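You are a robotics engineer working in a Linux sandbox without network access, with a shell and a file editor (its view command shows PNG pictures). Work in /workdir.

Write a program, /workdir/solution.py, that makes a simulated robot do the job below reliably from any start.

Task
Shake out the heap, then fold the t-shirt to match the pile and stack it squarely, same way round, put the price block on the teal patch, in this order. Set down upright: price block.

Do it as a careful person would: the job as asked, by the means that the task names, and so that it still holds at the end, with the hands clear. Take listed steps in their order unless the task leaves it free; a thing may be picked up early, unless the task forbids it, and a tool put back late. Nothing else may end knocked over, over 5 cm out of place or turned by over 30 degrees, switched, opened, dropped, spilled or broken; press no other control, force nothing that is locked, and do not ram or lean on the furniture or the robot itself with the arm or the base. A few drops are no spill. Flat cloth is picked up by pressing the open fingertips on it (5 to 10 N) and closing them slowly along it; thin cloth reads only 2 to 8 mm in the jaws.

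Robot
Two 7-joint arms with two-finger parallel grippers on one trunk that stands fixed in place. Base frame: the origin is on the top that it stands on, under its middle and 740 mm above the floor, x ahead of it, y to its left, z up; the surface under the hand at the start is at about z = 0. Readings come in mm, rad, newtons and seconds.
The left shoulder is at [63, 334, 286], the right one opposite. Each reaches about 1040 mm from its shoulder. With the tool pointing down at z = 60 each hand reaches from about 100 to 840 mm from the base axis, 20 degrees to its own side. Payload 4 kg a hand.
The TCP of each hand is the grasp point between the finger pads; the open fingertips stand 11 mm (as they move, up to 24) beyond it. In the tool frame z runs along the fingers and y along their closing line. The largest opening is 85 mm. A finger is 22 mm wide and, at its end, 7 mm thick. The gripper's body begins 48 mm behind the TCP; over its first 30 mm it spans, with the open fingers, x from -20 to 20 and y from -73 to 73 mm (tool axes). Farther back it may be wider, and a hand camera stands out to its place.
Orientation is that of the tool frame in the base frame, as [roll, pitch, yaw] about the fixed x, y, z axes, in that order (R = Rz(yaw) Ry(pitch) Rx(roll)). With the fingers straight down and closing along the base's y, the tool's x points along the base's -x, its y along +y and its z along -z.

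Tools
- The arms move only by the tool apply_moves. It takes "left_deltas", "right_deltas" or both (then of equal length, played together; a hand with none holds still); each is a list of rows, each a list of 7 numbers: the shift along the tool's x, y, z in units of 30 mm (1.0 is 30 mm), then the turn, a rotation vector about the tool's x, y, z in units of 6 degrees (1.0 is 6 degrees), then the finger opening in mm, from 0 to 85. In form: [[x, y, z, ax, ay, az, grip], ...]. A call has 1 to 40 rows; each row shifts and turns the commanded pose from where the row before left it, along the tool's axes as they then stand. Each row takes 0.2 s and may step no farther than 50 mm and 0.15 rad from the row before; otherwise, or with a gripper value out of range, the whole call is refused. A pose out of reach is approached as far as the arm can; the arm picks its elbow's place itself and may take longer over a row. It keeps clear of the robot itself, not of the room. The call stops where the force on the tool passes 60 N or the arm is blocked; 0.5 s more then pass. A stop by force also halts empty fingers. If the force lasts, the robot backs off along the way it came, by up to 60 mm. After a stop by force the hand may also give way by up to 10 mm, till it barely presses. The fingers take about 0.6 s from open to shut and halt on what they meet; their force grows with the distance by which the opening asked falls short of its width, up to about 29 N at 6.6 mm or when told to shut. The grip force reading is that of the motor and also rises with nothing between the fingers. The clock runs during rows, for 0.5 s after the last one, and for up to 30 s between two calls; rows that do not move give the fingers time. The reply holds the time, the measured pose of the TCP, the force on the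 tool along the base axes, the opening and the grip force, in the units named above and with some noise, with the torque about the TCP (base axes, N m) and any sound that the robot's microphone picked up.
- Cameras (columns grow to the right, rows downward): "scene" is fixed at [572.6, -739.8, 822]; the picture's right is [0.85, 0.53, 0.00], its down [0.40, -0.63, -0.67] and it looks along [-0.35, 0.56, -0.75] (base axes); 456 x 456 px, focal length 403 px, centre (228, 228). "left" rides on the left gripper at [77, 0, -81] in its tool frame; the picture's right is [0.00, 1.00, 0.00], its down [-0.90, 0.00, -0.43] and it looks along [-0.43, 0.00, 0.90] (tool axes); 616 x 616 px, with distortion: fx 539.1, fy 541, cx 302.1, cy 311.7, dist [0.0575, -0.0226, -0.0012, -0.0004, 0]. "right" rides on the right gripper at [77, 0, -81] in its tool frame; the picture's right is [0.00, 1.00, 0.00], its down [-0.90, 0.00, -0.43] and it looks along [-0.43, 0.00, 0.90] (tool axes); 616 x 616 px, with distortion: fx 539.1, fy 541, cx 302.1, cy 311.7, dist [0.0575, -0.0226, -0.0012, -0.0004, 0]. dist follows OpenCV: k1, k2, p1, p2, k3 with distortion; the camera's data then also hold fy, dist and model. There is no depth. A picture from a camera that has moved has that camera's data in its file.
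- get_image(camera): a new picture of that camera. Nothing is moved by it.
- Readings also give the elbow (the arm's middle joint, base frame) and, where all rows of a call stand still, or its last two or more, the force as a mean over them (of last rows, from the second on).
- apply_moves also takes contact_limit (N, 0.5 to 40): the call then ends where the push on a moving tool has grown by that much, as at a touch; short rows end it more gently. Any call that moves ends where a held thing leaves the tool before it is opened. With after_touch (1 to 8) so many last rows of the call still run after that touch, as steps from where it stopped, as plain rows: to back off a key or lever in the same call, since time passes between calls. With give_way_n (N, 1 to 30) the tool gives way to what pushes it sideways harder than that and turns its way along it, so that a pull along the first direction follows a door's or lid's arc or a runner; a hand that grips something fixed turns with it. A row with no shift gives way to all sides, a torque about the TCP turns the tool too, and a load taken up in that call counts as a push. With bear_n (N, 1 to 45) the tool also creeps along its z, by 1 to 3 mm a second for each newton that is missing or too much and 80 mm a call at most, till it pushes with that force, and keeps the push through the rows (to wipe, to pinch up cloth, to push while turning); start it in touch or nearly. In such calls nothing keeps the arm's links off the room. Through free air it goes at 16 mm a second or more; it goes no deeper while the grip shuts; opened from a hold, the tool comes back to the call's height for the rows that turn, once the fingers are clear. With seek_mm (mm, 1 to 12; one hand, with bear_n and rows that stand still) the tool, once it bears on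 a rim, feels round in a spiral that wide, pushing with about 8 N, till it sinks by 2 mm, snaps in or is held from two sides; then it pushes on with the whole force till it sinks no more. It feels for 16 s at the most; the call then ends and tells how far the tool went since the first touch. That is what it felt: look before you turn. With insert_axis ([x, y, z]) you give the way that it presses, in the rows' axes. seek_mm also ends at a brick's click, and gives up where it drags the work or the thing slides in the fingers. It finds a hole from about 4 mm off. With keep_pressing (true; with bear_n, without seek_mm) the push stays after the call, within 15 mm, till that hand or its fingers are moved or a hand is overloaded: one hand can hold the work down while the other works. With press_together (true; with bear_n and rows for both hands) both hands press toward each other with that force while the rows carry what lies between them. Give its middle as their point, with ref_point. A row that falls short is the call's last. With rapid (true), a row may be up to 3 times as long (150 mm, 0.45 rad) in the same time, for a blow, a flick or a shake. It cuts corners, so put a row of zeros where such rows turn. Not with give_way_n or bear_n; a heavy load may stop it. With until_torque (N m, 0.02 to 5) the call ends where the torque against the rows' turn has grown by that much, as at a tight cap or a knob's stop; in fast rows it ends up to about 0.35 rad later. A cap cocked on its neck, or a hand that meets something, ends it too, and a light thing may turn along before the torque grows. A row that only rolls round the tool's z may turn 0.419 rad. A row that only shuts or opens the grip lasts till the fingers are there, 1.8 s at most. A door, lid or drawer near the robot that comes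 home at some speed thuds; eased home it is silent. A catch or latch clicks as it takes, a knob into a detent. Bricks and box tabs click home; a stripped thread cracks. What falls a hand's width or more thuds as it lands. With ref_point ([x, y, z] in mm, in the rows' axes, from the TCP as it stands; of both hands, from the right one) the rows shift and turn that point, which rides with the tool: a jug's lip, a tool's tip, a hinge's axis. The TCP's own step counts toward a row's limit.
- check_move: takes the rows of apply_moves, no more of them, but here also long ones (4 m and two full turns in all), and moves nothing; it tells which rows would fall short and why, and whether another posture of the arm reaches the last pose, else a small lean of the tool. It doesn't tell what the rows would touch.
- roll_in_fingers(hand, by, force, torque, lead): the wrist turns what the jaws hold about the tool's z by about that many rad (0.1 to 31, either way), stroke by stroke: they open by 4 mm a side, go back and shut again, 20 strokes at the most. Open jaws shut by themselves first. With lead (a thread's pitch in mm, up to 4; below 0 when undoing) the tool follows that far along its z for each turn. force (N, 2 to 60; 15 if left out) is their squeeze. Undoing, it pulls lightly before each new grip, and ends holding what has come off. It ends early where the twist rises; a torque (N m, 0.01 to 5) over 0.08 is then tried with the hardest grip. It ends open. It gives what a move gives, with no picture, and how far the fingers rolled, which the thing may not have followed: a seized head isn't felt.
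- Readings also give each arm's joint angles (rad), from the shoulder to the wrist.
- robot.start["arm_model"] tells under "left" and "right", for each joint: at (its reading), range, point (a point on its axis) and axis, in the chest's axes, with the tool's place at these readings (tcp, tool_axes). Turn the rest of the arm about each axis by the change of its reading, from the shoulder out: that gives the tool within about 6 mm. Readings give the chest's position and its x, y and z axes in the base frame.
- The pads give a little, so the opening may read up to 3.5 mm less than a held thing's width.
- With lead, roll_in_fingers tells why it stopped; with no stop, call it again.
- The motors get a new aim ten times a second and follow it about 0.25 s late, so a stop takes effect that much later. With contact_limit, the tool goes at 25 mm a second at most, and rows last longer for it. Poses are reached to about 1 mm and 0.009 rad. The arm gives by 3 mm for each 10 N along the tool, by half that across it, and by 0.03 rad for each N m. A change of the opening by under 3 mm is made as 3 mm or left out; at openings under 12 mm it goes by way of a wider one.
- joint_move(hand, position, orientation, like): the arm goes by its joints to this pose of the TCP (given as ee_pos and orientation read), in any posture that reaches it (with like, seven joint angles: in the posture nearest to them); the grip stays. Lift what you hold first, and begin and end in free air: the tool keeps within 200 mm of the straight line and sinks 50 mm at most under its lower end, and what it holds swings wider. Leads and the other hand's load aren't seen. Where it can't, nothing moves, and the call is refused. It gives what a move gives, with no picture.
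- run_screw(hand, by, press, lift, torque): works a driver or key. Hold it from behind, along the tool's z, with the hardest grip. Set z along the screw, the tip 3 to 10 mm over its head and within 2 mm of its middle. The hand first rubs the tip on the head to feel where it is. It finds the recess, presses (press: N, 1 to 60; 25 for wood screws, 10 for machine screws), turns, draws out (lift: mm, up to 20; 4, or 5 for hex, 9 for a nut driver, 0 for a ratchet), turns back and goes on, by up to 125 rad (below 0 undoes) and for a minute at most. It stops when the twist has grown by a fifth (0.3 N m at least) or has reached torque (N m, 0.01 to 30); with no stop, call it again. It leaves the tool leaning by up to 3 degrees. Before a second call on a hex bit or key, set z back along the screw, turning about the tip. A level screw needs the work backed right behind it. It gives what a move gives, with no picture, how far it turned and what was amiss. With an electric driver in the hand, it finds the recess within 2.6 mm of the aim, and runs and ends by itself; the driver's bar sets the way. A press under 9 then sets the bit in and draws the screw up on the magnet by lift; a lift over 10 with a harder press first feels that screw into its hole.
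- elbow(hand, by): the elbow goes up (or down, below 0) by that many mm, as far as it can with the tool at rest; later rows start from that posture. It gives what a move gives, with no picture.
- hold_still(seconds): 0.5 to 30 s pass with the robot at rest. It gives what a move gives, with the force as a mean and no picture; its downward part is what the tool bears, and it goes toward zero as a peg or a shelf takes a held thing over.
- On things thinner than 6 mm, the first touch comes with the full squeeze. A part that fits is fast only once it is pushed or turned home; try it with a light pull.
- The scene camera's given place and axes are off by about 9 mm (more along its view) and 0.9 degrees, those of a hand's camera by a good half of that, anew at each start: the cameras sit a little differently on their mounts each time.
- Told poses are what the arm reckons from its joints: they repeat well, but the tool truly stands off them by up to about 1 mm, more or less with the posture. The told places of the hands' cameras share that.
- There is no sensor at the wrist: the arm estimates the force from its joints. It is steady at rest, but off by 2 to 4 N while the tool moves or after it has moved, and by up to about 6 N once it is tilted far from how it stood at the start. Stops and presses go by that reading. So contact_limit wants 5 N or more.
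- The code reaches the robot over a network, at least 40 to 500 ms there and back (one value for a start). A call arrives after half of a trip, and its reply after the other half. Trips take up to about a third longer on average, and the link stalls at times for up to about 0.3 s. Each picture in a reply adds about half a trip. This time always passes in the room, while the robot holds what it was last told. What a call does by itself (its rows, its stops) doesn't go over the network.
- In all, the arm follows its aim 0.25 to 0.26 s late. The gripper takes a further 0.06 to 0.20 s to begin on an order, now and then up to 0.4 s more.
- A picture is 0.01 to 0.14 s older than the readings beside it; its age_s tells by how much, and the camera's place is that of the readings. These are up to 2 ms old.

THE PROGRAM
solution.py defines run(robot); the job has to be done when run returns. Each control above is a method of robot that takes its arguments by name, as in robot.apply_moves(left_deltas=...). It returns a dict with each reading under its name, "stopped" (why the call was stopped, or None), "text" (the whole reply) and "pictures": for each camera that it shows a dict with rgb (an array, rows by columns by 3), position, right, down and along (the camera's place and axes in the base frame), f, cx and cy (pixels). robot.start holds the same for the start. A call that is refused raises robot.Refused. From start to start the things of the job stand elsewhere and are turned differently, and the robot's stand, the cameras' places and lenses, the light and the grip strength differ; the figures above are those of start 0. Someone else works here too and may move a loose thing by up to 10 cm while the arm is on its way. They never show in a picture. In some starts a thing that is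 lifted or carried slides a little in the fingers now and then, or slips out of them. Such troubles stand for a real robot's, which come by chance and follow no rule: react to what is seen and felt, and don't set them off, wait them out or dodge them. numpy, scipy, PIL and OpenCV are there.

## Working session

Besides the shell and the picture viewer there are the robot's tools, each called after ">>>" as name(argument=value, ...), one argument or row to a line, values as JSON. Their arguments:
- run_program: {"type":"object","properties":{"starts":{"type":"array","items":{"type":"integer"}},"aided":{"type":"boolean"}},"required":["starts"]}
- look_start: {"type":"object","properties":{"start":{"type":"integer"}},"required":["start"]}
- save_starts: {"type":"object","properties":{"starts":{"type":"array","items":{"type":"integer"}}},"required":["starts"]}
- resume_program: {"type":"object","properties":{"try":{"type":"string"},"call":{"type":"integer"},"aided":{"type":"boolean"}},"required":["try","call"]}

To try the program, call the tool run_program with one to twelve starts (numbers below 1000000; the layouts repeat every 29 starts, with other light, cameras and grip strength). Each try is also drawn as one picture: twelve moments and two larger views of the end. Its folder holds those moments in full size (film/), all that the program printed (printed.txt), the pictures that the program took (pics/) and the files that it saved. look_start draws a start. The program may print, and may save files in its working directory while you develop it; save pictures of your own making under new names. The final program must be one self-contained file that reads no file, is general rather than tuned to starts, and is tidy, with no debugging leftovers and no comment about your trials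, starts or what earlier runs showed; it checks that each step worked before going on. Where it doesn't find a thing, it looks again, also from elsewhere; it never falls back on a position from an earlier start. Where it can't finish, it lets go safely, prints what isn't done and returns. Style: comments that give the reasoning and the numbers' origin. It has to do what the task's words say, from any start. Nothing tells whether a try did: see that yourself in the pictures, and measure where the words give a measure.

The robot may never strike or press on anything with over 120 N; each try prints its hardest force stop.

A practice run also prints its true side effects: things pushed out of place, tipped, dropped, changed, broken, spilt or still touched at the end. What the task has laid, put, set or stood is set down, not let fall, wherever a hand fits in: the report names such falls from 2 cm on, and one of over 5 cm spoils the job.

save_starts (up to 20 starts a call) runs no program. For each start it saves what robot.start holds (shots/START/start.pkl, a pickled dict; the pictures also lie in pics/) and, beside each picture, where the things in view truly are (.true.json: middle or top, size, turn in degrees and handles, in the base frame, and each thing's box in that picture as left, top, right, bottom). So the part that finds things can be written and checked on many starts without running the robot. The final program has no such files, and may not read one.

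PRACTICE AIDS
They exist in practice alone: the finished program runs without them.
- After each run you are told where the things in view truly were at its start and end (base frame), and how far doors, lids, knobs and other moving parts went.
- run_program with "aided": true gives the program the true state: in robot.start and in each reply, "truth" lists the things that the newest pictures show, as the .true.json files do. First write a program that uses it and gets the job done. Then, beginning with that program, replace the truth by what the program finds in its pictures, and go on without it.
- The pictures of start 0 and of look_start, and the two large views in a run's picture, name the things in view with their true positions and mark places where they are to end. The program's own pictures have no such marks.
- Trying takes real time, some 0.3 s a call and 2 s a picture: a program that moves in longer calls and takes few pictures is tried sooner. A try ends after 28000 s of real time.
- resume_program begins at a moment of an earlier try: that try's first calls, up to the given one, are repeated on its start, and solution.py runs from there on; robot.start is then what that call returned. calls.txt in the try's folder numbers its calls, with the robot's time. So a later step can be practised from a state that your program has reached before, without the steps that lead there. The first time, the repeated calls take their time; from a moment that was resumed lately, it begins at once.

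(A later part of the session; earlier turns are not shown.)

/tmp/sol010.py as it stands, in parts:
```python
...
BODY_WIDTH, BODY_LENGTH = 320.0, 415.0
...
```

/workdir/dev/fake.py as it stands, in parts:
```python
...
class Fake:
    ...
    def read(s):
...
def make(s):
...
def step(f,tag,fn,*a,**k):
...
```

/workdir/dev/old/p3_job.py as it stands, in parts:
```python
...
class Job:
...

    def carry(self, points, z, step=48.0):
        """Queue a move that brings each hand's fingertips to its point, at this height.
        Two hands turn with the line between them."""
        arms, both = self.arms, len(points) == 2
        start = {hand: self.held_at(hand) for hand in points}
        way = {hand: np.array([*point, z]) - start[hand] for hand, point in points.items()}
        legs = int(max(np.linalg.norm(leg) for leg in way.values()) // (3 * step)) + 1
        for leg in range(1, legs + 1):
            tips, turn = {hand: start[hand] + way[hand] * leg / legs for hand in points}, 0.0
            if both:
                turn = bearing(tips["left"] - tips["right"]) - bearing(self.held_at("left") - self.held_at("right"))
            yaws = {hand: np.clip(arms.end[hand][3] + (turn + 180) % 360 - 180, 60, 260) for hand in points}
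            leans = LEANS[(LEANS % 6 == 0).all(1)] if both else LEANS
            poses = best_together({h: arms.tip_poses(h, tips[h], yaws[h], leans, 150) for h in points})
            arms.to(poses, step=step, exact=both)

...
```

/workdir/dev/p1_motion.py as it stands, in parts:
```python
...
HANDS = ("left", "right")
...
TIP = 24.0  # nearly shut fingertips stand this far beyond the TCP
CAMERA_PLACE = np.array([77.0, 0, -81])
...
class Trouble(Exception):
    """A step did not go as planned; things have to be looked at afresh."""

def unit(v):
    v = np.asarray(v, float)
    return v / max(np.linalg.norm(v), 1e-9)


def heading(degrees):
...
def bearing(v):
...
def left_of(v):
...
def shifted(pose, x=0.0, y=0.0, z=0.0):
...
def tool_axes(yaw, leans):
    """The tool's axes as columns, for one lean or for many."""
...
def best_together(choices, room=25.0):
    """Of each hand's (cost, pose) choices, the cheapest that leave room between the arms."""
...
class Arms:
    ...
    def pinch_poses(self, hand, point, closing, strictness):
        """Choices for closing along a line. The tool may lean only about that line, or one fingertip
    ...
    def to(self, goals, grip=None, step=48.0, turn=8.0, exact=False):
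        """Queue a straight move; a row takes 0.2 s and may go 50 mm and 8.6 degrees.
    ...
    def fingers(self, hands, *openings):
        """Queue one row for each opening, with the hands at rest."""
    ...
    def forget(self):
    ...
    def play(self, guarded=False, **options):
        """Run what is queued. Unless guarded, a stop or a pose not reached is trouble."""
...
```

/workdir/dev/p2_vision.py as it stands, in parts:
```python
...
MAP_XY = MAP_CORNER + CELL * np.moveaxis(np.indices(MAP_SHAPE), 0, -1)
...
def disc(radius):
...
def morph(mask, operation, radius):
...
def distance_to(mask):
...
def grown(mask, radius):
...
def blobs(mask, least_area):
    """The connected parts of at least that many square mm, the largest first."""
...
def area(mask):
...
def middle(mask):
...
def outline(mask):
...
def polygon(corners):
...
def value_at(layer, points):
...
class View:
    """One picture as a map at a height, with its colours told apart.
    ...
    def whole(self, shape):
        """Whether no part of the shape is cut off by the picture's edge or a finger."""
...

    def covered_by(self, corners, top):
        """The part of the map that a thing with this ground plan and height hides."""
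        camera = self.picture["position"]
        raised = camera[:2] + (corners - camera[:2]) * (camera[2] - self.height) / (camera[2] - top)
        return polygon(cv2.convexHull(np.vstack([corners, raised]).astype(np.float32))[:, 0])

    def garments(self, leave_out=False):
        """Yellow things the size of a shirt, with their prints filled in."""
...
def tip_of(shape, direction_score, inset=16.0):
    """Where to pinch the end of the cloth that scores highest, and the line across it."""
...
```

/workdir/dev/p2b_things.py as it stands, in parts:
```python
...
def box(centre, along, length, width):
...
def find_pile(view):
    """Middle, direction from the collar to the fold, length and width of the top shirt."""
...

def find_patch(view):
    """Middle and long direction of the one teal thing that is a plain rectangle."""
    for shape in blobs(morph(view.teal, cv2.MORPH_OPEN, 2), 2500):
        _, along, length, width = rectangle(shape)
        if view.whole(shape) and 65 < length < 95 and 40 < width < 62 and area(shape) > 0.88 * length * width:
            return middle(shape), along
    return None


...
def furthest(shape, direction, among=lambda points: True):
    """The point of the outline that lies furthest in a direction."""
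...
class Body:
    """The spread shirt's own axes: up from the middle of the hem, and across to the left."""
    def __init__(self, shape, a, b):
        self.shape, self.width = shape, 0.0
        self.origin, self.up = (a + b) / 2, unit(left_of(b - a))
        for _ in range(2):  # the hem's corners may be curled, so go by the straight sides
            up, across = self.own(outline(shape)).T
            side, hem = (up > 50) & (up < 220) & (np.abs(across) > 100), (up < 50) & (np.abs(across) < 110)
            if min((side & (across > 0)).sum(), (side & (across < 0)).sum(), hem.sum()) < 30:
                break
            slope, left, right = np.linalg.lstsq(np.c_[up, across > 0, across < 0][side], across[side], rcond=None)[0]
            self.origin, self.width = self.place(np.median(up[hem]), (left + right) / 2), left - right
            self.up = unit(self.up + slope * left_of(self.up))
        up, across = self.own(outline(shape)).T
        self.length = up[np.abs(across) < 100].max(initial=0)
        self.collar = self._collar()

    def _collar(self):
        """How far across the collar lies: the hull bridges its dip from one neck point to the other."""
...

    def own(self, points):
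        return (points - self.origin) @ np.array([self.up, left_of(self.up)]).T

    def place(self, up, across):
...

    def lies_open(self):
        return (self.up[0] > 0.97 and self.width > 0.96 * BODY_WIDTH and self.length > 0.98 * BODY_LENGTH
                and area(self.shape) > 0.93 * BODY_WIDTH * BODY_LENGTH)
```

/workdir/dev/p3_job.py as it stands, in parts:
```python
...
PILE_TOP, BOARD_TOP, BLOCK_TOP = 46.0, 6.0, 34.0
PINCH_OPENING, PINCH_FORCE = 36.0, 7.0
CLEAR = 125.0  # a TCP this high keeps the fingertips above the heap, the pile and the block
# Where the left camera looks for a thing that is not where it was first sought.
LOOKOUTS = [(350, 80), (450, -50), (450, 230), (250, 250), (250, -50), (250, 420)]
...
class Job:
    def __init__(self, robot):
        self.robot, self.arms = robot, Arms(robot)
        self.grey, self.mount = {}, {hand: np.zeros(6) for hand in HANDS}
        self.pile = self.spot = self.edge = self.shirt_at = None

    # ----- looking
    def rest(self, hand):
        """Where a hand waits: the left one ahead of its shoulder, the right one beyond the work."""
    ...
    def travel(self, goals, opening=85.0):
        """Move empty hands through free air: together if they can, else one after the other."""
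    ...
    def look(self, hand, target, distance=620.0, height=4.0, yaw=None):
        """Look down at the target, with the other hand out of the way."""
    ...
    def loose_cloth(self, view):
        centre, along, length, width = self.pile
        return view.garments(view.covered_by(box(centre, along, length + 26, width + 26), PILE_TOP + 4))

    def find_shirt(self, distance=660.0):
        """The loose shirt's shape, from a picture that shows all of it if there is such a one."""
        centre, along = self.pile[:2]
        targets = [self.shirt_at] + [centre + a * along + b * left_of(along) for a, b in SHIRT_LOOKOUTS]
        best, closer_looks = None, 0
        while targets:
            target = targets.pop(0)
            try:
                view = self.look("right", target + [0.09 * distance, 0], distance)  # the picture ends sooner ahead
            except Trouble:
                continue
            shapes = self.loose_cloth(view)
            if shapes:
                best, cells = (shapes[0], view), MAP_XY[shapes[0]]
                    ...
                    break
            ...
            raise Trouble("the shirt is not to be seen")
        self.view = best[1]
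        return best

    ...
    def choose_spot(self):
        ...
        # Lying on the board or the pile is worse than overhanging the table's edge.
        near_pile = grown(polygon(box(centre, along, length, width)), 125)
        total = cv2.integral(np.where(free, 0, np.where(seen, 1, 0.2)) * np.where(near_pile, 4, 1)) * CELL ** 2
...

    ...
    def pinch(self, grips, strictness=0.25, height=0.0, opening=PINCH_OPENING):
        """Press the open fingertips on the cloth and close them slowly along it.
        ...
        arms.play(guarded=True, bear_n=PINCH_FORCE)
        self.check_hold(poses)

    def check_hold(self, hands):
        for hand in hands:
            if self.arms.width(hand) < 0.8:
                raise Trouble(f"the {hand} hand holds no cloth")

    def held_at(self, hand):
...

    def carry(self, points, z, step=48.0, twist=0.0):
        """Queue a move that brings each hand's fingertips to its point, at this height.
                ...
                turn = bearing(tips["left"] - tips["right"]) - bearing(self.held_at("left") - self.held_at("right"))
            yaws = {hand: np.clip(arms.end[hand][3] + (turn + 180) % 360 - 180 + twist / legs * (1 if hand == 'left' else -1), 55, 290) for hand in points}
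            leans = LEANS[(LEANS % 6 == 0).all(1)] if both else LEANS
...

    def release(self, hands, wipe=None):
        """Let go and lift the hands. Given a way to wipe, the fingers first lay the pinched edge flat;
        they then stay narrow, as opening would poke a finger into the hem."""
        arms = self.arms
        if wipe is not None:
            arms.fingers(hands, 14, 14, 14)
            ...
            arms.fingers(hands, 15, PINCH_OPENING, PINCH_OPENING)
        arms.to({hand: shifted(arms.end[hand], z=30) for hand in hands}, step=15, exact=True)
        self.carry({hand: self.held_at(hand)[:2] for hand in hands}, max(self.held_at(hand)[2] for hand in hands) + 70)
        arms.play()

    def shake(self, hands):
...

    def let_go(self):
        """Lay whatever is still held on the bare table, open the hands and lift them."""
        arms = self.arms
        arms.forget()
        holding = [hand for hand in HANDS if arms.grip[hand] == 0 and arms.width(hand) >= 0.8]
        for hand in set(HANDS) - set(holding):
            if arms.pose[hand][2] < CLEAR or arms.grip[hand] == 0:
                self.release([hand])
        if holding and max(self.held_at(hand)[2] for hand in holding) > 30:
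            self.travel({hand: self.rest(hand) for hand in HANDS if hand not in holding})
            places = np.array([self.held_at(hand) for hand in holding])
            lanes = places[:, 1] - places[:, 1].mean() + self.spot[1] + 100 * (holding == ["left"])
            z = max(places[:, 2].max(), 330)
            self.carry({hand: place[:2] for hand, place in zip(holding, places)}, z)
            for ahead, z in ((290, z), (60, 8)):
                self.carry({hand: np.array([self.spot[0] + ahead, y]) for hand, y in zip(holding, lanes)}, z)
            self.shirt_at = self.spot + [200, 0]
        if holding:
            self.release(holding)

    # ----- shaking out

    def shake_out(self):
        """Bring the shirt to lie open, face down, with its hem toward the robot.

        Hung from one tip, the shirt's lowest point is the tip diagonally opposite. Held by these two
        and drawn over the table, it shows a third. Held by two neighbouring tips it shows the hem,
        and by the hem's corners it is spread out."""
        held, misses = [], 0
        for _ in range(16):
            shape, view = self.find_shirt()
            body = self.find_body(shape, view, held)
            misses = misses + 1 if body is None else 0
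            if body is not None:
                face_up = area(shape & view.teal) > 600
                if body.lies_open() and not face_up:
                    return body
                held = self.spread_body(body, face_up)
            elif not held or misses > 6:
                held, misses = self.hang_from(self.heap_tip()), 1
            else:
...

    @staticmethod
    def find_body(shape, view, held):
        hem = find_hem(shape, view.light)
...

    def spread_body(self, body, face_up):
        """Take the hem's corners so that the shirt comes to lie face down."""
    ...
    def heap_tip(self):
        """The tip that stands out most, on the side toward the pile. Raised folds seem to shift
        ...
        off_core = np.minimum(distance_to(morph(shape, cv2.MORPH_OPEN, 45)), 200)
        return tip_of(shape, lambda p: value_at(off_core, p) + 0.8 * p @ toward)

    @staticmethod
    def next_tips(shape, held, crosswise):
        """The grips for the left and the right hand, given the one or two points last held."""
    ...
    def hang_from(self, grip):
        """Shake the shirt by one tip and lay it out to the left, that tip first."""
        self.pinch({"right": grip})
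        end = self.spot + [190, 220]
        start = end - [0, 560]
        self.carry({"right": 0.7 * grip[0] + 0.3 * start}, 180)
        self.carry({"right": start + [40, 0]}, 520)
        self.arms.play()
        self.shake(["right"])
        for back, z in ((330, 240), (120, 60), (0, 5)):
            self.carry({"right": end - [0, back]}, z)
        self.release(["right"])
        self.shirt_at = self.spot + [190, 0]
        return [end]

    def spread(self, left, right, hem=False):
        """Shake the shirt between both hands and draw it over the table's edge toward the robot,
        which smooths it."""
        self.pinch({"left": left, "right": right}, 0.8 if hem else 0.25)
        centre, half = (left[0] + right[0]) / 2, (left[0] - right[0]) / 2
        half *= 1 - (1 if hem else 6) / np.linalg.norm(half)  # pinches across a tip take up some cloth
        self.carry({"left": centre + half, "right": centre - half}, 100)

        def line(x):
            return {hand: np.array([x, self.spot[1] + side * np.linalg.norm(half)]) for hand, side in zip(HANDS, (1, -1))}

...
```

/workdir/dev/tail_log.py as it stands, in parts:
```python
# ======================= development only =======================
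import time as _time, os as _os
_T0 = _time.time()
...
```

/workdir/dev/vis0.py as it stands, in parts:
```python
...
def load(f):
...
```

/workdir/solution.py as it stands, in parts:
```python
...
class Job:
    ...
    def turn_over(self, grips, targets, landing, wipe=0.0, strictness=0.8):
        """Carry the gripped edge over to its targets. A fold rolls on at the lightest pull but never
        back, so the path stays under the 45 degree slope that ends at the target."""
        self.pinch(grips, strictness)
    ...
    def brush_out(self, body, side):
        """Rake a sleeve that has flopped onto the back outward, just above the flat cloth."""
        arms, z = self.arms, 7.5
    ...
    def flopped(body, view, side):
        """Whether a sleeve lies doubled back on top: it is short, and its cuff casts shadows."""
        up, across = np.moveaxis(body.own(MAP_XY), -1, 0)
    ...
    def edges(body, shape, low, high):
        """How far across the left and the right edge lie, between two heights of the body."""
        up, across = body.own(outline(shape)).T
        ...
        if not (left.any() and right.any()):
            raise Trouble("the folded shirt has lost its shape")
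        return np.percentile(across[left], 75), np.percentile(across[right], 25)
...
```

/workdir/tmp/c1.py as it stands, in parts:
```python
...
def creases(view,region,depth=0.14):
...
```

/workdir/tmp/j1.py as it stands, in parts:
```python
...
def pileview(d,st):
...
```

View /workdir/tmp/m.png

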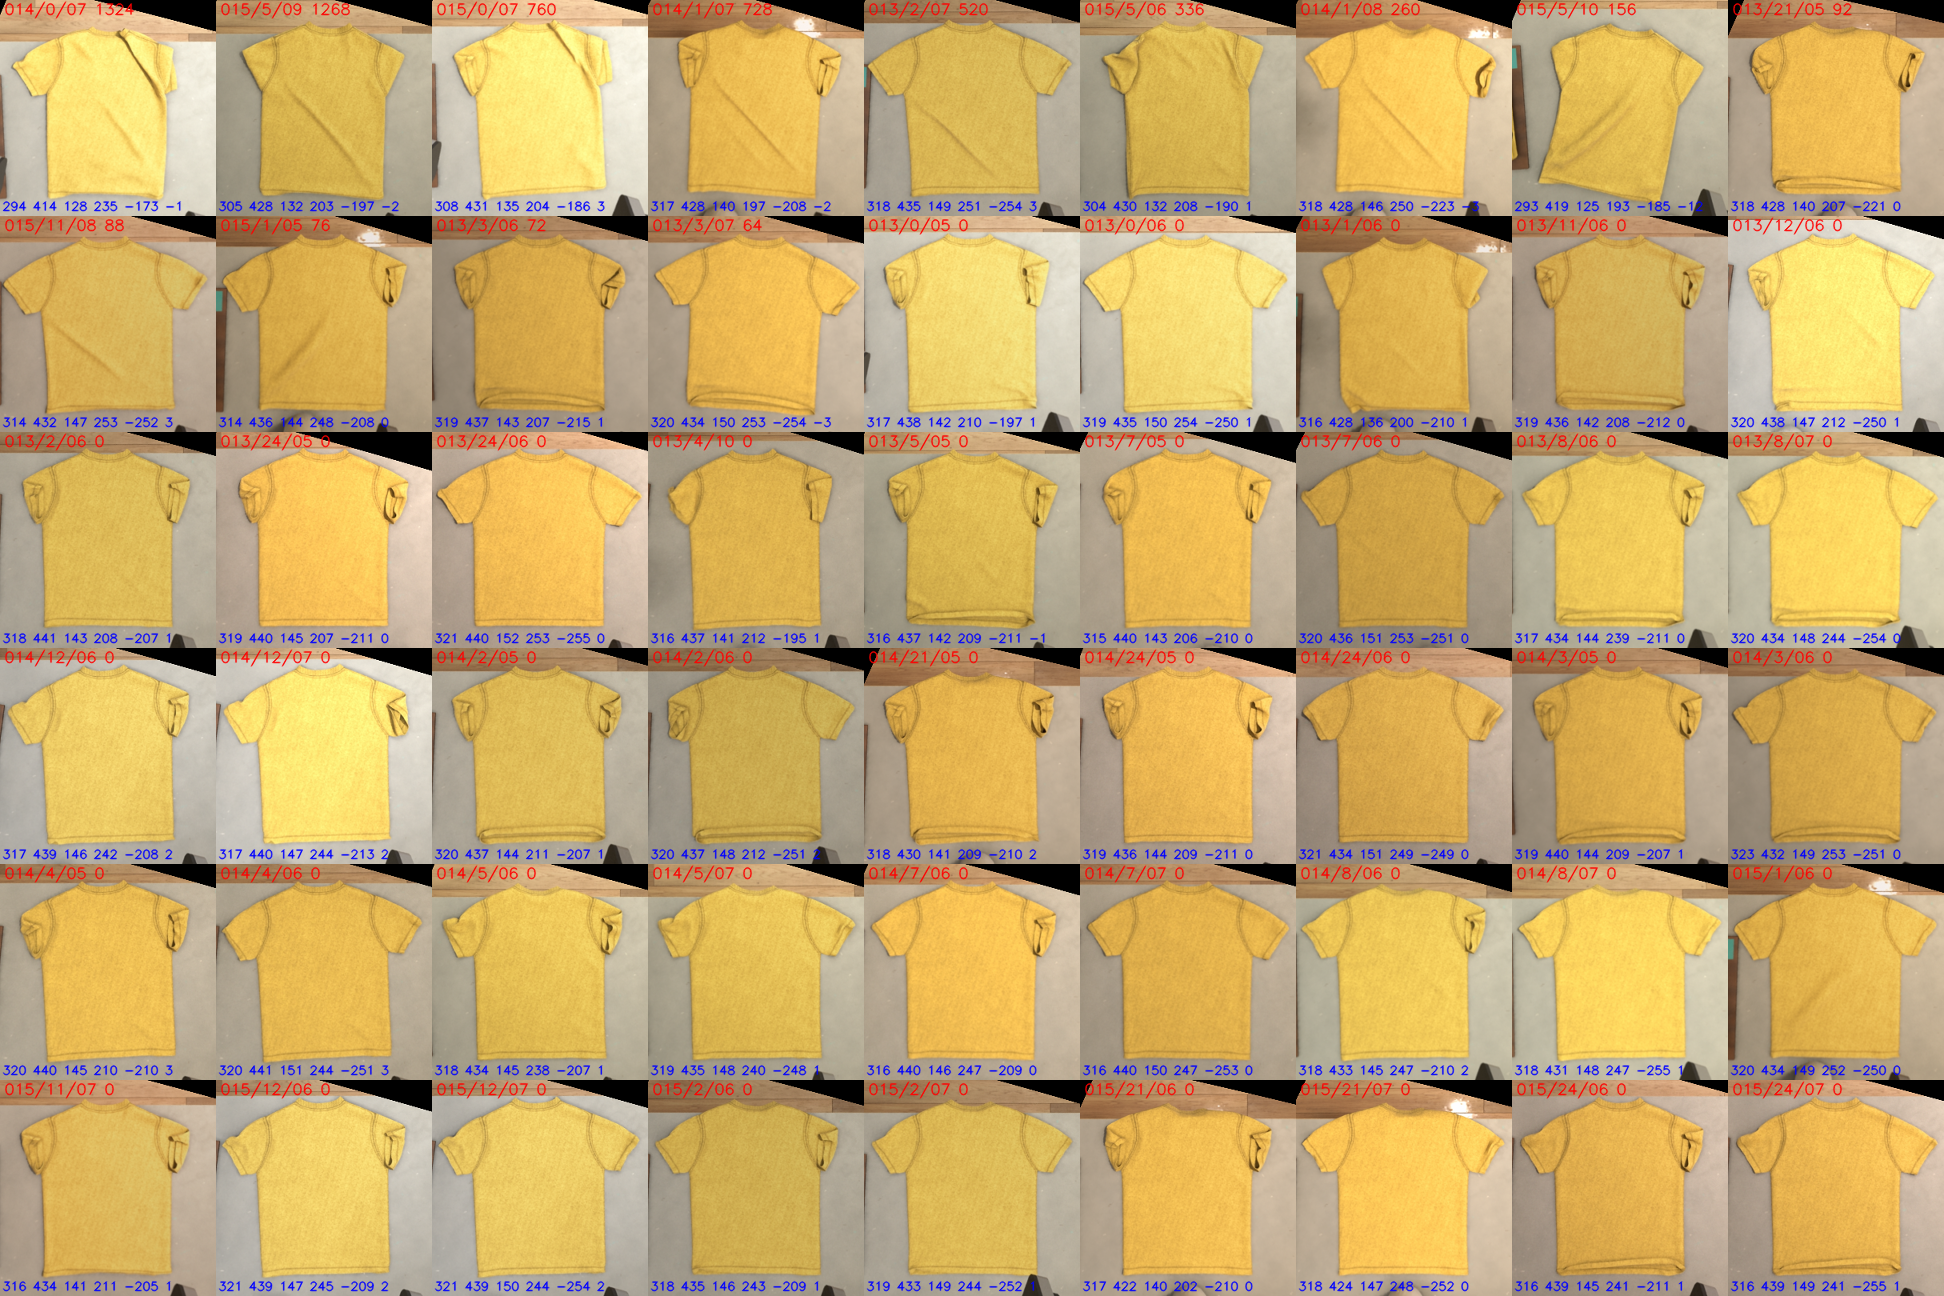

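```bash
cd /workdir; cp dev/p3_job.py dev/old/p3_015.py; cp dev/p4_fold.py dev/old/p4_015.py; cp dev/p2b_things.py dev/old/p2b_015.py; python3 - <<'E'
import re
p='/workdir/dev/p3_job.py'; s=open(p).read()
def rep(a,b):
    global s
    assert s.count(a)==1,(s.count(a),a); s=s.replace(a,b)
rep('''PINCH_OPENING, PINCH_FORCE = 36.0, 7.0
''','''PINCH_OPENING, PINCH_FORCE = 36.0, 7.0
LEAST_CLOTH = 0.8  # empty jaws read 0, a pinch of cloth 2 mm or more
''')
rep('''        self.pile = self.spot = self.edge = self.shirt_at = None
''','''        self.pile = self.pile_print = self.spot = self.edge = self.shirt_at = None
        self.on_pile = False  # whether the shirt was last brought to the pile
''')
rep('''        centre, along, length, width = self.pile
        return view.garments(view.covered_by(box(centre, along, length + 26, width + 26), PILE_TOP + 4))
''','''        return view.garments(view.covered_by(self.around_pile(13), PILE_TOP + 4))

    def around_pile(self, margin):
        centre, along, length, width = self.pile
        return box(centre, along, length + 2 * margin, width + 2 * margin)
''')
rep('''        self.view = best[1]
''','')
rep('''        near_pile = grown(polygon(box(centre, along, length, width)), 125)''','''        near_pile = grown(polygon(self.around_pile(0)), 125)''')
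rep('''        centre, along, length, width = self.pile
        for step in''','''        centre, along = self.pile[:2]
        for step in''')
rep('''        self.check_hold(poses)

    def check_hold(self, hands):
        for hand in hands:
            if self.arms.width(hand) < 0.8:
''','''
    def pinch_edge(self, grips, inward, strictness, height=0.0):
        """A hand that misses tries again farther in. Returns the grips that held."""
        for _ in range(3):
            self.pinch(grips, strictness, height)
            missed = [hand for hand in grips if self.arms.width(hand) < LEAST_CLOTH]
            if not missed:
                return grips
            self.release(grips)
            grips = {hand: (point + inward * (hand in missed), closing) for hand, (point, closing) in grips.items()}
        raise Trouble("the fingers get no hold of the cloth")

    def check_hold(self, hands):
        for hand in hands:
            if self.arms.width(hand) < LEAST_CLOTH:
''')
rep("step=48.0, twist=0.0):","step=48.0):")
rep(" + twist / legs * (1 if hand == 'left' else -1), 55, 290)",", 55, 290)")
rep('''        """Let go and lift the hands. Given a way to wipe, the fingers first lay the pinched edge flat;
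        they then stay narrow, as opening would poke a finger into the hem."""
        arms = self.arms
        if wipe is not None:''','''        """Let go and lift the hands. Given a way to wipe, the fingers first lay the pinched edge flat;
        they then open only once they are up, or a finger would poke into the hem."""
        arms = self.arms
        if wipe is not None:''')
rep('''step=15, exact=True)
        self.carry({hand: self.held_at(hand)[:2] for hand in hands}, max''','''step=15, exact=True)
        if wipe is not None:
            arms.fingers(hands, 50, 50, 50)
        self.carry({hand: self.held_at(hand)[:2] for hand in hands}, max''')
i=s.index('    def let_go(self):'); j=s.index('    @staticmethod\n    def find_body')
s=s[:i]+'''    def let_go(self):
        """Lay whatever is still held on the bare table, open the hands and lift them."""
        arms = self.arms
        arms.forget()
        holding = [hand for hand in HANDS if arms.grip[hand] == 0 and arms.width(hand) >= LEAST_CLOTH]
        for hand in HANDS:
            if hand not in holding and (arms.pose[hand][2] < CLEAR - 10 or arms.grip[hand] == 0):
                self.try_to(self.release, [hand])
        if holding and max(self.held_at(hand)[2] for hand in holding) > 30:
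            self.try_to(self.lay_down, holding)
        if holding:
            self.try_to(self.release, holding)

    def try_to(self, step, *arguments):
        try:
            step(*arguments)
        except Trouble:
            self.arms.forget()

    def lay_down(self, holding):
        self.on_pile, self.shirt_at = False, self.spot + [200, 0]
        places = np.array([self.held_at(hand) for hand in holding])
        lanes = places[:, 1] - places[:, 1].mean() + self.spot[1] + 100 * (holding == ["left"])
        z = max(places[:, 2].max(), 330)
        self.travel({hand: self.rest(hand) for hand in HANDS if hand not in holding})
        self.carry({hand: place[:2] for hand, place in zip(holding, places)}, z)
        for ahead, z in ((290, z), (60, 8)):
            self.carry({hand: np.array([self.spot[0] + ahead, y]) for hand, y in zip(holding, lanes)}, z)
        self.arms.play()

    # ----- shaking out

    def shake_out(self):
        """Bring the shirt to lie open, face down, with its hem toward the robot.

        Hung from one tip, the shirt's lowest point is the tip diagonally opposite. Held by these two
        and drawn over the table, it shows a third. Held by two neighbouring tips it shows the hem,
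        and by the hem's corners it is spread out."""
        held, by_tips, by_hem = [], 0, 0
        for _ in range(20):
            try:
                if self.on_pile:
                    held, by_tips = self.take_off_pile(), 1
                shape, view = self.find_shirt()
                body = self.find_body(shape, view, held)
                by_tips, by_hem = (by_tips + 1, 0) if body is None else (0, by_hem + 1)
                if body is not None and body.lies_open(view):
                    return body, view
                if body is not None and by_hem < 5:  # a tuck caught in the pinches would stay for ever
                    held = self.spread_body(body, area(shape & view.teal) > 600)
                elif body is not None or not held or by_tips > 6:
                    held, by_tips, by_hem = self.hang_from(self.heap_tip()), 1, 0
                else:
                    held = self.spread(*self.next_tips(shape, held, crosswise=by_tips % 2 == 1))
            except Trouble:
                self.let_go()
                held = []
        raise Hopeless("the shirt would not lie open")

'''+s[j:]
rep('''        return tip_of(shape, lambda p: value_at(off_core, p) + 0.8 * p @ toward)
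''','''        by_pile = grown(polygon(self.around_pile(0)), 70)  # no room there for the hand
        return tip_of(shape, lambda p: value_at(off_core, p) + 0.8 * p @ toward - 1000 * value_at(by_pile, p))
''')
rep('''        """Shake the shirt by one tip and lay it out to the left, that tip first."""
        self.pinch({"right": grip})
        end = self.spot + [190, 220]
        start = end - [0, 560]
        self.carry({"right": 0.7 * grip[0] + 0.3 * start}, 180)
''','''        self.pinch({"right": grip})
        self.check_hold(["right"])
        return self.lay_out()

    def take_off_pile(self):
        """Held beside the collar, the packet falls open."""
        centre, along = self.pile[:2]
        self.on_pile, self.shirt_at = False, self.spot + [200, 0]
        self.pinch_edge({"right": (centre - 75 * along - 50 * left_of(along), along)}, 50 * along, 0.25, PILE_TOP + 30)
        self.on_pile = True
        self.carry({"right": self.held_at("right")[:2] + 100 * along}, PILE_TOP + 200)
        self.carry({"right": self.held_at("right")[:2] + 50 * along}, 480)
        self.arms.play()
        self.on_pile = False
        return self.lay_out()

    def lay_out(self):
        """Shake the shirt by the one tip that is held and lay it out to the left, that tip first."""
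        end, held = self.spot + [190, 220], self.held_at("right")
        start = end - [0, 560]
        self.carry({"right": 0.7 * held[:2] + 0.3 * start}, max(held[2], 180))
''')
rep('''0.8 if hem else 0.25)
''','''0.8 if hem else 0.25)
        self.check_hold(HANDS)
''')
open(p,'w').write(s)

p='/workdir/dev/p1_motion.py'; s=open(p).read()
rep('''

def unit(v):''','''

class Hopeless(Exception):
    """Trying again is of no use."""


def unit(v):''')
open(p,'w').write(s)

p='/workdir/dev/p2b_things.py'; s=open(p).read()
i=s.index('        self.collar = self._collar()'); j=s.index('    def own(self')
s=s[:i]+'\n'+s[j:]
i=s.index('    def lies_open(self):')
s=s[:i]+'''    def lies_open(self, view):
        """Square to the robot, face down, at its full size and without a pleat."""
        up, across = np.moveaxis(self.own(MAP_XY), -1, 0)
        back = self.shape & (up > 40) & (up < 385) & (np.abs(across) < 105)  # clear of all seams
        return (self.up[0] > 0.97 and self.width > 0.945 * BODY_WIDTH and self.length > 0.98 * BODY_LENGTH
                and area(self.shape) > 0.93 * BODY_WIDTH * BODY_LENGTH and area(self.shape & view.teal) < 600
                and area(back & view.creases()) < 200)
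'''
rep('''def find_patch(view):''','''def find_print(view, shape):
    """Where the teal part of the chest print lies, and the way from there to its brown part."""
    teal = morph(shape & view.teal, cv2.MORPH_OPEN, 2)
    brown = shape & ~view.yellow & ~grown(teal, 5) & grown(teal, 75) & (distance_to(~shape) > 5)
    for part in blobs(morph(brown, cv2.MORPH_OPEN, 2), 300):
        return middle(teal), bearing(middle(part) - middle(teal))
    return None


def find_patch(view):''')
open(p,'w').write(s)

p='/workdir/dev/p2_vision.py'; s=open(p).read()
rep('''    def covered_by(self''','''    def creases(self):
        """Narrow shadows a quarter darker than the cloth beside them; a mere ripple is paler."""
        return cv2.morphologyEx(cv2.GaussianBlur(self.light, (0, 0), 1), cv2.MORPH_BLACKHAT, disc(14)) > 0.25

    def covered_by(self''')
open(p,'w').write(s)
E
cat > dev/p4_fold.py <<'E'

    # ----- folding

    def turn_over(self, grips, targets, landing, wipe=0.0, strictness=0.8):
        """Carry the gripped edge over to its targets. A fold rolls on at the lightest pull but never
        back, so the path stays under the 45 degree slope that ends at the target."""
        inward = unit(sum(targets[hand] - grips[hand][0] for hand in grips))
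        held = self.pinch_edge(grips, 10 * inward, strictness)
        # A grip that had to be taken farther in ends that much sooner.
        ways = {hand: targets[hand] + grips[hand][0] - 2 * held[hand][0] for hand in grips}
        far = min(np.linalg.norm(way) for way in ways.values())
        top = max(0.8 * far - 20, 5) / 1.7
        for done, z in ((top, landing + 10 + 0.9 * top), (far - 12, landing + 2), (far, landing)):
            self.carry({hand: held[hand][0] + done / far * ways[hand] for hand in grips}, z, 32)
        self.release(grips, wipe * inward if wipe else None)

    @staticmethod
    def flopped(body, view, side):
        """Whether a sleeve lies doubled back on top: it is short, and its cuff casts shadows."""
        up, across = np.moveaxis(body.own(MAP_XY), -1, 0)
        shade = view.light[body.shape & (up > 240) & (side * across > 150) & (distance_to(~body.shape) > 7)]
        return ((side * across[body.shape]).max() < 222 and len(shade) > 0
                and np.median(shade) - np.percentile(shade, 3) > 0.17)

    def brush_out(self, body, side):
        """Rake a sleeve that has flopped onto the back outward, just above the flat cloth."""
        arms, z = self.arms, 7.5
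        start = np.array([*body.place(295, side * 105), z])
        pose = best_together({"right": arms.pinch_poses("right", start, body.up, 0.8)})["right"]
        self.travel({"left": self.rest("left"), "right": shifted(pose, z=CLEAR - TIP)}, PINCH_OPENING)
        arms.to({"right": shifted(pose, z=40)}).to({"right": pose}, step=20)
        for across, z in ((205, z), (250, z + 8), (260, 100)):
            self.carry({"right": body.place(295, side * across)}, z, 25)
        arms.play()

    def open_sleeves(self, body, view):
        for _ in range(2):
            flopped = [side for side in (1, -1) if self.flopped(body, view, side)]
            if not flopped:
                break
            for side in flopped:
                self.brush_out(body, side)
            shape, view = self.find_shirt()
            body = Body(shape, body.place(0, 100), body.place(0, -100))
        if not body.lies_open(view):
            raise Trouble("the shirt no longer lies open")
        return body

    def fold_sleeve(self, body, side):
        """Mirror the sleeve's tip in the line of the fold; the whole side follows it."""
        outward, opt = side * left_of(body.up), self.opt
        end = furthest(body.shape, outward + 0.15 * body.up, lambda p: body.own(p)[:, 0] > 230)
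        point = middle(body.shape & (np.linalg.norm(MAP_XY - (end - 18 * outward), axis=-1) < 26))
        point += outward * ((end - point) @ outward - 12)
        up, across = body.own(point)
        target = body.place(up + opt["shift"], side * (self.pile[3] + 6 + opt["slack"]) - across)
        self.turn_over({"right": (point, outward)}, {"right": target}, *((12, 20) if side == 1 else opt["land"]))

    def fold_corner(self, body, shape, side):
        """The hem's corner lags behind the sleeve: it either flips back outward or curls into a roll.
        Tells whether it had to be brought in."""
        outward = side * left_of(body.up)
        tip = furthest(shape, outward - 0.2 * body.up, lambda p: body.own(p)[:, 0] < 130)
        up, across = body.own(tip) * [1, side]
        if across < self.pile[3] / 2 + 5:
            return False
        if up > 22 and across > 112:
            target = body.place(16, side * self.opt["hem"])
            self.turn_over({"right": (tip - 13 * outward, outward)}, {"right": target}, 14, self.opt["cwipe"])
        else:
            edge = side * self.edges(body, shape, 15, 35)[side < 0]
            point = body.place(25, side * (edge - 11))
            self.turn_over({"right": (point, outward)}, {"right": point - max(1.6 * (edge - 70), 35) * outward}, 14)
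        return True

    def fold_sides(self, body, leeway):
        """Fold both sides onto the back, to the pile's width."""
        for side in (1, -1):
            self.fold_sleeve(body, side)
        shape, _ = self.find_shirt()
        for _ in range(2):
            if any([self.fold_corner(body, shape, side) for side in (1, -1)]):
                shape, _ = self.find_shirt()
        for low in (20, 110, 200, 330):
            left, right = self.edges(body, shape, low, low + 40)
            if max(left, -right) > self.pile[3] / 2 + 20 + leeway:
                raise Trouble("the sides are not folded in")
        return shape

    @staticmethod
    def edges(body, shape, low, high):
        """How far across the left and the right edge lie, between two heights of the body."""
        up, across = body.own(outline(shape)).T
        across = across[(up > low) & (up < high)]
        if len(across) < 8 or np.ptp(across) < 90:
            raise Trouble("the folded shirt has lost its shape")
        centre = (across.max() + across.min()) / 2
        return np.percentile(across[across > centre + 40], 75), np.percentile(across[across < centre - 40], 25)

    def near_grips(self, body, shape, half, inset, closing):
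        """Two grips at the end toward the robot, this far from its middle."""
        up, across = body.own(outline(shape)).T
        centre, grips = np.mean(self.edges(body, shape, up.min() + 30, up.min() + 60)), {}
        for hand, lane in zip(HANDS, (centre + half, centre - half)):
            edge = up[np.abs(across - lane) < 8]
            if not len(edge):
                raise Trouble("the folded shirt has lost its shape")
            grips[hand] = body.place(edge.min() + inset, lane), closing
        return grips

    def fold_across(self, body, shape, leeway):
        """Bring the hem up to just below the collar."""
        half, inset, closing = (62, 22, left_of(body.up)) if self.opt["v1"] == "y" else (52, 12, body.up)
        centre = np.mean(self.edges(body, shape, 300, 370))
        top = self.opt["top"] + 22 - inset
        targets = {hand: body.place(top, centre + side * half) for hand, side in zip(HANDS, (1, -1))}
        self.turn_over(self.near_grips(body, shape, half, inset, closing), targets, 18, strictness=0.5)
        shape, _ = self.find_shirt()
        length, width = np.ptp(body.own(outline(shape)), axis=0)
        if length > self.pile[2] + 35 + leeway or width > self.pile[3] + 45 + leeway:
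            raise Trouble("the shirt is not folded in half")
        return shape

    # ----- stacking

    def look_at_pile(self, height):
        """From right above, where heights hardly matter; the right arm gets there more easily."""
        for hand in ("right", "left"):
            try:
                view = self.look(hand, self.pile[0], 480, height)
            except Trouble:
                continue
            for shape in view.garments():
                if value_at(shape, self.pile[0]) and view.whole(shape):
                    return shape, view
        raise Trouble("the pile is not to be seen")

    def measure_pile(self):
        """It may have been nudged since it was first seen."""
        shape, view = self.look_at_pile(PILE_TOP)
        self.pile = find_pile(view) or self.pile
        self.pile_print = find_print(view, shape) or self.pile_print

    def stack(self, body, shape):
        """Take the packet by its closed fold, which keeps it shut, and turn it over onto the pile."""
        for opening in (60, 70, 80):
            # One finger lands on the table 12 mm before the fold. All eight layers read 6 mm or more;
            # with less, a side flap is not caught and would fall open.
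            grips = self.near_grips(body, shape, self.opt["half"], opening / 2 - 12, body.up)
            self.pinch(grips, 0.8, 14, opening)
            if min(self.arms.width(hand) for hand in HANDS) > (5.8 if opening < 80 else 3):
                return self.lay_on_pile(grips, body.up)
            self.release(HANDS)
            shape, _ = self.find_shirt()
        raise Trouble("the fingers get no hold of the packet")

    def lay_on_pile(self, grips, forward):
        start = (grips["left"][0] + grips["right"][0]) / 2
        half = np.linalg.norm(grips["left"][0] - start)
        centre, along, length, _ = self.pile
        hanging, z = 220, self.held_at("left")[2]

        def line(place, forward):
            return {hand: place + side * half * left_of(forward) for hand, side in zip(HANDS, (1, -1))}

        high = PILE_TOP + hanging + 45
        last = centre + (length / 2 - 13) * along
        first = last - (hanging + 15) * along
        self.on_pile = True
        self.carry(line(start + 0.4 * hanging * forward, forward), z + 0.65 * hanging, 32)
        self.carry(line(start + 0.7 * hanging * forward, forward), high, 32)
        self.carry(line(first, along), high)
        self.arms.fingers(HANDS, 0, 0, 0, 0, 0).play()  # a second for the swinging to die down
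        self.check_hold(HANDS)
        for back, z in ((hanging + 15, hanging + 12), (110, 115), (20, 32), (0, 18)):
            self.carry(line(last - back * along, along), PILE_TOP + z, 25)
        self.release(HANDS)

    def stack_faults(self):
        """By how many mm the stacked shirt exceeds each of its limits."""
        shape, view = self.look_at_pile(PILE_TOP + 14)
        centre, along, length, width = self.pile
        length, width = length + 11, width + 10  # the pile is that much larger below its rounded top
        axes = np.array([along, left_of(along)]).T
        ahead, across = ((outline(shape) - centre) @ axes).T
        sides = [side * across[(side * across > 50) & (np.abs(ahead) < length / 2 - 25)] for side in (1, -1)]
        fold = ahead[(ahead > 50) & (np.abs(across) < width / 2 - 15)]
        faults = {"size": max(abs(np.ptp(ahead) - length), abs(np.ptp(across) - width)) - 25,
                  "edges": max(np.abs(ahead).max() - length / 2, np.abs(across).max() - width / 2) - 25,
                  "sticking out": max(edge.max() - np.median(edge) for edge in (*sides, fold)) - 15,
                  "collar": 100}
        printed = find_print(view, shape)
        if printed and self.pile_print:
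            # The collar lies 130 mm from the print, so it swings that far as the print turns.
            shift = (printed[0] - self.pile_print[0]) @ axes
            aside = shift[1] - 130 * np.sin(np.radians(printed[1] - self.pile_print[1]))
            faults["collar"] = max(abs(aside - (across.max() + across.min()) / 2) - 22, abs(shift[0] + 5) - 25)
        return faults

    def fold_and_stack(self):
        """A stack that is not neat is taken off again. At first it has to keep well within its limits."""
        for margin in (3, 3, 0, 0, 0, -20):
            try:
                body = self.open_sleeves(*self.shake_out())
                shape = self.fold_across(body, self.fold_sides(body, -margin), -margin)
                self.measure_pile()
                self.stack(body, shape)
                faults = self.stack_faults()
            except Trouble:
                self.let_go()
                continue
            if max(faults.values()) < -margin:
                return
        raise Hopeless("the shirt is not stacked neatly")

E
cat > dev/t3.py <<'E'
exec(open('/workdir/dev/fake.py').read())
import time
def I(v): return [int(round(float(x))) for x in v]
for s in [int(a) for a in sys.argv[1:]]:
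    f,job,H,P,B,A=make(s); t0=time.time(); job.opt=dict(shift=12,slack=8,land=(24,20),hem=20,cwipe=18,v1=os.environ.get('V1','x'),top=398,half=float(os.environ.get('HALF',48)))
    f.times=[]
    job.edge=B['centre'][0]+56; job.edge=524 if job.edge<540 else 570 if job.edge<585 else 624
    job.spot=np.array([max(136,job.edge-405),P['centre'][1]-388])
    if s==10: job.spot,job.edge=np.array([248.,-204]),724
    S=job.spot; X,Y=np.array([1.,0]),np.array([0,1.]); job.shirt_at=S+[210,0]
    if os.environ.get('ALL'):
        step(f,'look',job.look,'right',H['centre'][:2],660); step(f,'look',job.look,'right',H['centre'][:2],480)
        step(f,'cone',job.hang_from,(np.array(H['own_corners'][2][:2]),job.pile[1]))
        step(f,'look',job.look,'right',job.shirt_at,660)
        step(f,'pair',job.spread,(S+[190,215],X),(S+[200,-220],X))
        step(f,'look',job.look,'right',job.shirt_at,660)
        step(f,'pair2',job.spread,(S+[12,235],X),(S+[300,-110],Y))
        step(f,'look',job.look,'right',job.shirt_at,660)
        step(f,'hem',job.spread,(S+[290,148],heading(-45)),(S+[290,-148],heading(45)),hem=True)
    step(f,'look',job.look,'right',job.shirt_at,660)
    pts=[(0,160),(280,160),(260,205),(330,245),(395,95),(415,55),(400,0)]; pts+= [(u,-v) for u,v in pts[-2::-1]]
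    shape=polygon(S+np.array(pts)); body=Body(shape,S+[0,160],S-[0,160])
    strip=polygon(S+np.array([(0,80),(395,88),(435,55),(420,0),(435,-55),(395,-88),(0,-80)]))
    flare=strip|polygon(S+np.array([(0,90),(45,143),(110,85),(110,-85),(45,-143),(0,-90)]))
    pk=strip&(MAP_XY[...,0]>S[0]+205); cur=[flare,strip,pk]
    def fs(*a): job.look('right',job.shirt_at,660); return cur.pop(0) if len(cur)>1 else cur[0],None
    job.find_shirt=fs
    step(f,'sides',job.fold_sides,body,0); cur=[pk]
    step(f,f'across',job.fold_across,body,strip,0)
    step(f,'lookpile',job.look,'right',job.pile[0],480,46); cam=job.arms.pose['right'][:3]+tool_axes(job.arms.pose['right'][3],job.arms.pose['right'][4:])@CAMERA_PLACE
    job.arms.width=lambda h:7
    step(f,f'stack',job.stack,body,pk)
    step(f,'look',job.look,'right',job.pile[0],480,60); step(f,'off',job.take_off_pile)
    print(s,f'gap {f.mingap:.0f}@{f.gaptag} back {f.minback:.0f}@{f.backtag} cam {I(cam[:2]-job.pile[0])} cpu {time.time()-t0:.0f}',[i for i in dict.fromkeys(f.issues) if 'elbow' not in i])
E
sed -i 's/^import time$/import time,os/' dev/t3.py
(python3 dev/t3.py $(seq 0 2 28) > tmp/a.txt 2>&1 & python3 dev/t3.py $(seq 1 2 28) > tmp/b.txt 2>&1; wait); cat tmp/a.txt tmp/b.txt | cut -c1-260
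```

```text
0 gap 25@across back 7@stack cam [0, -8] cpu 4 []
2 gap 25@stack back 8@stack cam [0, 17] cpu 6 []
4 gap 21@stack back 10@stack cam [0, -8] cpu 5 []
6 gap 21@stack back 8@stack cam [0, -8] cpu 5 []
8 gap 25@across back 5@lookpile cam [0, -8] cpu 6 []
10 gap 25@stack back 3@off cam [0, -8] cpu 5 ['lookpile:postr-0', 'lookpile:postr-16', 'stack:postr-6', 'look:postr9', 'look:postr4', 'look:postr-1', 'look:postr-7', 'look:postr-12', 'look:postr-18', 'off:postr-9', 'off:postr5']
12 gap 25@stack back 9@stack cam [0, 41] cpu 7 []
14 gap 23@across back -24@off cam [0, 41] cpu 5 []
16 gap 25@across back 6@lookpile cam [0, -8] cpu 5 []
18 gap 22@across back -43@off cam [0, 41] cpu 5 []
20 gap 13@stack back 6@stack cam [0, -8] cpu 5 []
22 gap 21@stack back 6@off cam [0, -8] cpu 5 []
24 gap 25@off back 10@across cam [1, -107] cpu 6 []
26 gap 25@stack back 7@stack cam [0, 41] cpu 7 []
28 gap 25@across back 12@across cam [0, -8] cpu 6 []
1 gap -88@stack back -179@off cam [0, 41] cpu 7 ['lookpile:postr-6', 'lookpile:postr-44', 'lookpile:postr-70', 'lookpile:postr-68', 'lookpile:postr-65', 'stack:postr-55', 'stack:postr-49', 'stack:postr-50', 'stack:postr-59', 'stack:postr-47', 'stack:postr-53',
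3 gap 26@stack back 7@sides cam [0, 17] cpu 4 []
5 gap 25@across back 7@off cam [0, -8] cpu 6 []
7 gap 25@across back 12@across cam [0, -8] cpu 5 []
9 gap 22@across back -36@off cam [0, 17] cpu 5 []
11 gap 25@stack back 7@off cam [25, -8] cpu 5 []
13 gap 17@stack back -30@lookpile cam [0, 16] cpu 5 []
15 gap 21@stack back 9@stack cam [0, -8] cpu 5 []
17 gap 25@stack back 7@off cam [25, -8] cpu 5 []
19 gap 21@stack back 6@off cam [0, -8] cpu 5 []
21 gap 23@stack back -6@off cam [0, -8] cpu 5 []
23 gap 21@stack back 7@off cam [0, -8] cpu 5 []
25 gap 25@across back 7@off cam [0, -8] cpu 6 []
27 gap 21@stack back 7@stack cam [0, -8] cpu 6 []
```

```bash
cd /workdir; cat > tmp/j2.py <<'E'
exec(open('/workdir/tmp/j1.py').read().split('def ink')[0])
R={h:[] for h in (46,40,34,28)}
for s in (0,1,2,3,4,5,7,8,11,12,21,24):
    d=f'/workdir/runs/015_start{s}/'; st=pickle.load(open(d+'state.pkl','rb')); pv=pileview(d,st)
    T=json.load(open(f'/workdir/shots/{s}/pics/000_scene.true.json'))['things']; P=sorted([t for t in T if 'folded' in t['name']],key=lambda t:-t['centre'][2])[0]
    for h in R:
        p=find_pile(View(pv.picture,pv.grey,h)); R[h].append([*(p[0]-P['centre'][:2]),bearing(p[1])-P['yaw']+90,*p[2:]])
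    print(s,I(pv.picture['position'][:2]-P['centre'][:2]),np.round(R[46][-1],1),np.round(R[34][-1],1))
for h in R: print(h,np.round(np.mean(R[h],0),1),np.round(np.std(R[h],0),1))
E
python3 tmp/j2.py
sed -i "s/step(f,'lookpile',job.look,'right',job.pile\[0\],480,46); cam=job.arms.pose\['right'\]\[:3\]+tool_axes(job.arms.pose\['right'\]\[3\],job.arms.pose\['right'\]\[4:\])/step(f,'lookpile',job.look,'left',job.pile[0],440,46); cam=job.arms.pose['left'][:3]+tool_axes(job.arms.pose['left'][3],job.arms.pose['left'][4:])/; s/job.look,'right',job.pile\[0\],480,60/job.look,'left',job.pile[0],440,60/" dev/t3.py
(python3 dev/t3.py $(seq 0 2 28) > tmp/a.txt 2>&1 & python3 dev/t3.py $(seq 1 2 28) > tmp/b.txt 2>&1; wait); cat tmp/a.txt tmp/b.txt | cut -c1-260
```

```text
0 [82, -119] [  3.9  -1.9   0.5 216.4 179.2] [  2.1   1.4   1.  221.9 184. ]
1 [58, -92] [  3.  -1.   1. 218. 178.] [  1.   1.   1. 222. 182.]
2 [23, -85] [  2.   1.   2. 216. 178.] [  1.   3.   2. 222. 182.]
3 [33, -86] [  2.4  -1.8   0.5 216.5 178.5] [1.600e+00 1.000e-01 6.000e-01 2.222e+02 1.841e+02]
4 [52, -90] [ 3.800e+00 -1.000e-01  1.100e+00  2.177e+02  1.785e+02] [  2.4   3.1   1.9 223.9 182.9]
5 [79, -138] [  3.1  -3.1  -0.  216.  181.1] [3.000e-01 6.000e-01 2.000e-01 2.227e+02 1.851e+02]
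7 [65, -137] [  1.2  -0.6   1.2 217.1 180. ] [ -0.5   3.1   1.8 222.2 184.9]
8 [24, -88] [  2.7  -2.3  -0.8 215.7 178.7] [  2.4   1.    0.3 221.3 182.8]
11 [79, -138] [  3.8  -2.4   1.2 215.7 180.3] [  1.5   0.6   1.2 223.1 186.2]
12 [20, -79] [  2.   -1.1   1.  217.3 177.5] [  2.1   1.1   1.3 221.9 181.9]
21 [82, -141] [  5.  -3.   2. 216. 178.] [  3.   0.   2. 224. 184.]
24 [128, -116] [  5.6  -2.3   0.5 215.5 180.3] [  2.2   0.3   0.6 220.7 184.9]
46 [  3.2  -1.6   0.9 216.5 179. ] [1.2 1.2 0.7 0.8 1.1]
40 [ 2.300e+00 -1.000e-01  1.000e+00  2.192e+02  1.815e+02] [0.9 0.9 0.5 0.8 1.2]
34 [  1.6   1.3   1.2 222.3 183.7] [0.9 1.1 0.6 0.9 1.4]
28 [  1.    2.4   0.7 225.  186.1] [1.1 1.2 0.7 0.8 1.2]
0 gap 25@across back 5@stack cam [76, -90] cpu 6 []
2 gap 25@stack back 5@off cam [30, -45] cpu 7 []
4 gap 21@stack back 11@stack cam [53, -68] cpu 6 []
6 gap 21@stack back 8@stack cam [76, -23] cpu 5 []
8 gap 25@across back 7@across cam [53, -45] cpu 6 []
10 gap 25@stack back 0@off cam [140, -154] cpu 7 []
12 gap 25@stack back 7@off cam [30, -22] cpu 6 []
14 gap 23@across back -24@off cam [53, -68] cpu 6 []
16 gap 25@across back 8@sides cam [53, -45] cpu 5 []
18 gap 22@across back -43@off cam [8, -90] cpu 5 []
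20 gap 13@stack back 7@stack cam [53, -90] cpu 5 []
22 gap 21@stack back 6@off cam [120, -23] cpu 5 []
24 gap 25@off back 10@across cam [142, -1] cpu 5 []
26 gap 25@stack back 6@off cam [30, -22] cpu 5 []
28 gap 25@across back 12@across cam [76, -90] cpu 5 []
1 gap 23@across back -30@off cam [8, -90] cpu 6 []
3 gap 26@stack back 7@sides cam [8, -67] cpu 6 []
5 gap 25@across back 7@off cam [120, -23] cpu 6 []
7 gap 25@across back 11@off cam [98, -68] cpu 5 []
9 gap 22@across back -36@off cam [31, -90] cpu 6 []
11 gap 25@stack back 7@off cam [120, -23] cpu 6 []
13 gap 21@across back -34@off cam [31, -112] cpu 6 []
15 gap 21@stack back 10@stack cam [53, -68] cpu 5 []
17 gap 25@stack back 7@off cam [120, -23] cpu 5 []
19 gap 21@stack back 6@off cam [76, -90] cpu 6 []
21 gap 23@stack back -6@off cam [76, -112] cpu 5 []
23 gap 21@stack back 7@stack cam [53, -68] cpu 5 []
25 gap 25@across back 6@stack cam [98, -45] cpu 6 []
27 gap 21@stack back 8@stack cam [98, -90] cpu 6 []
```

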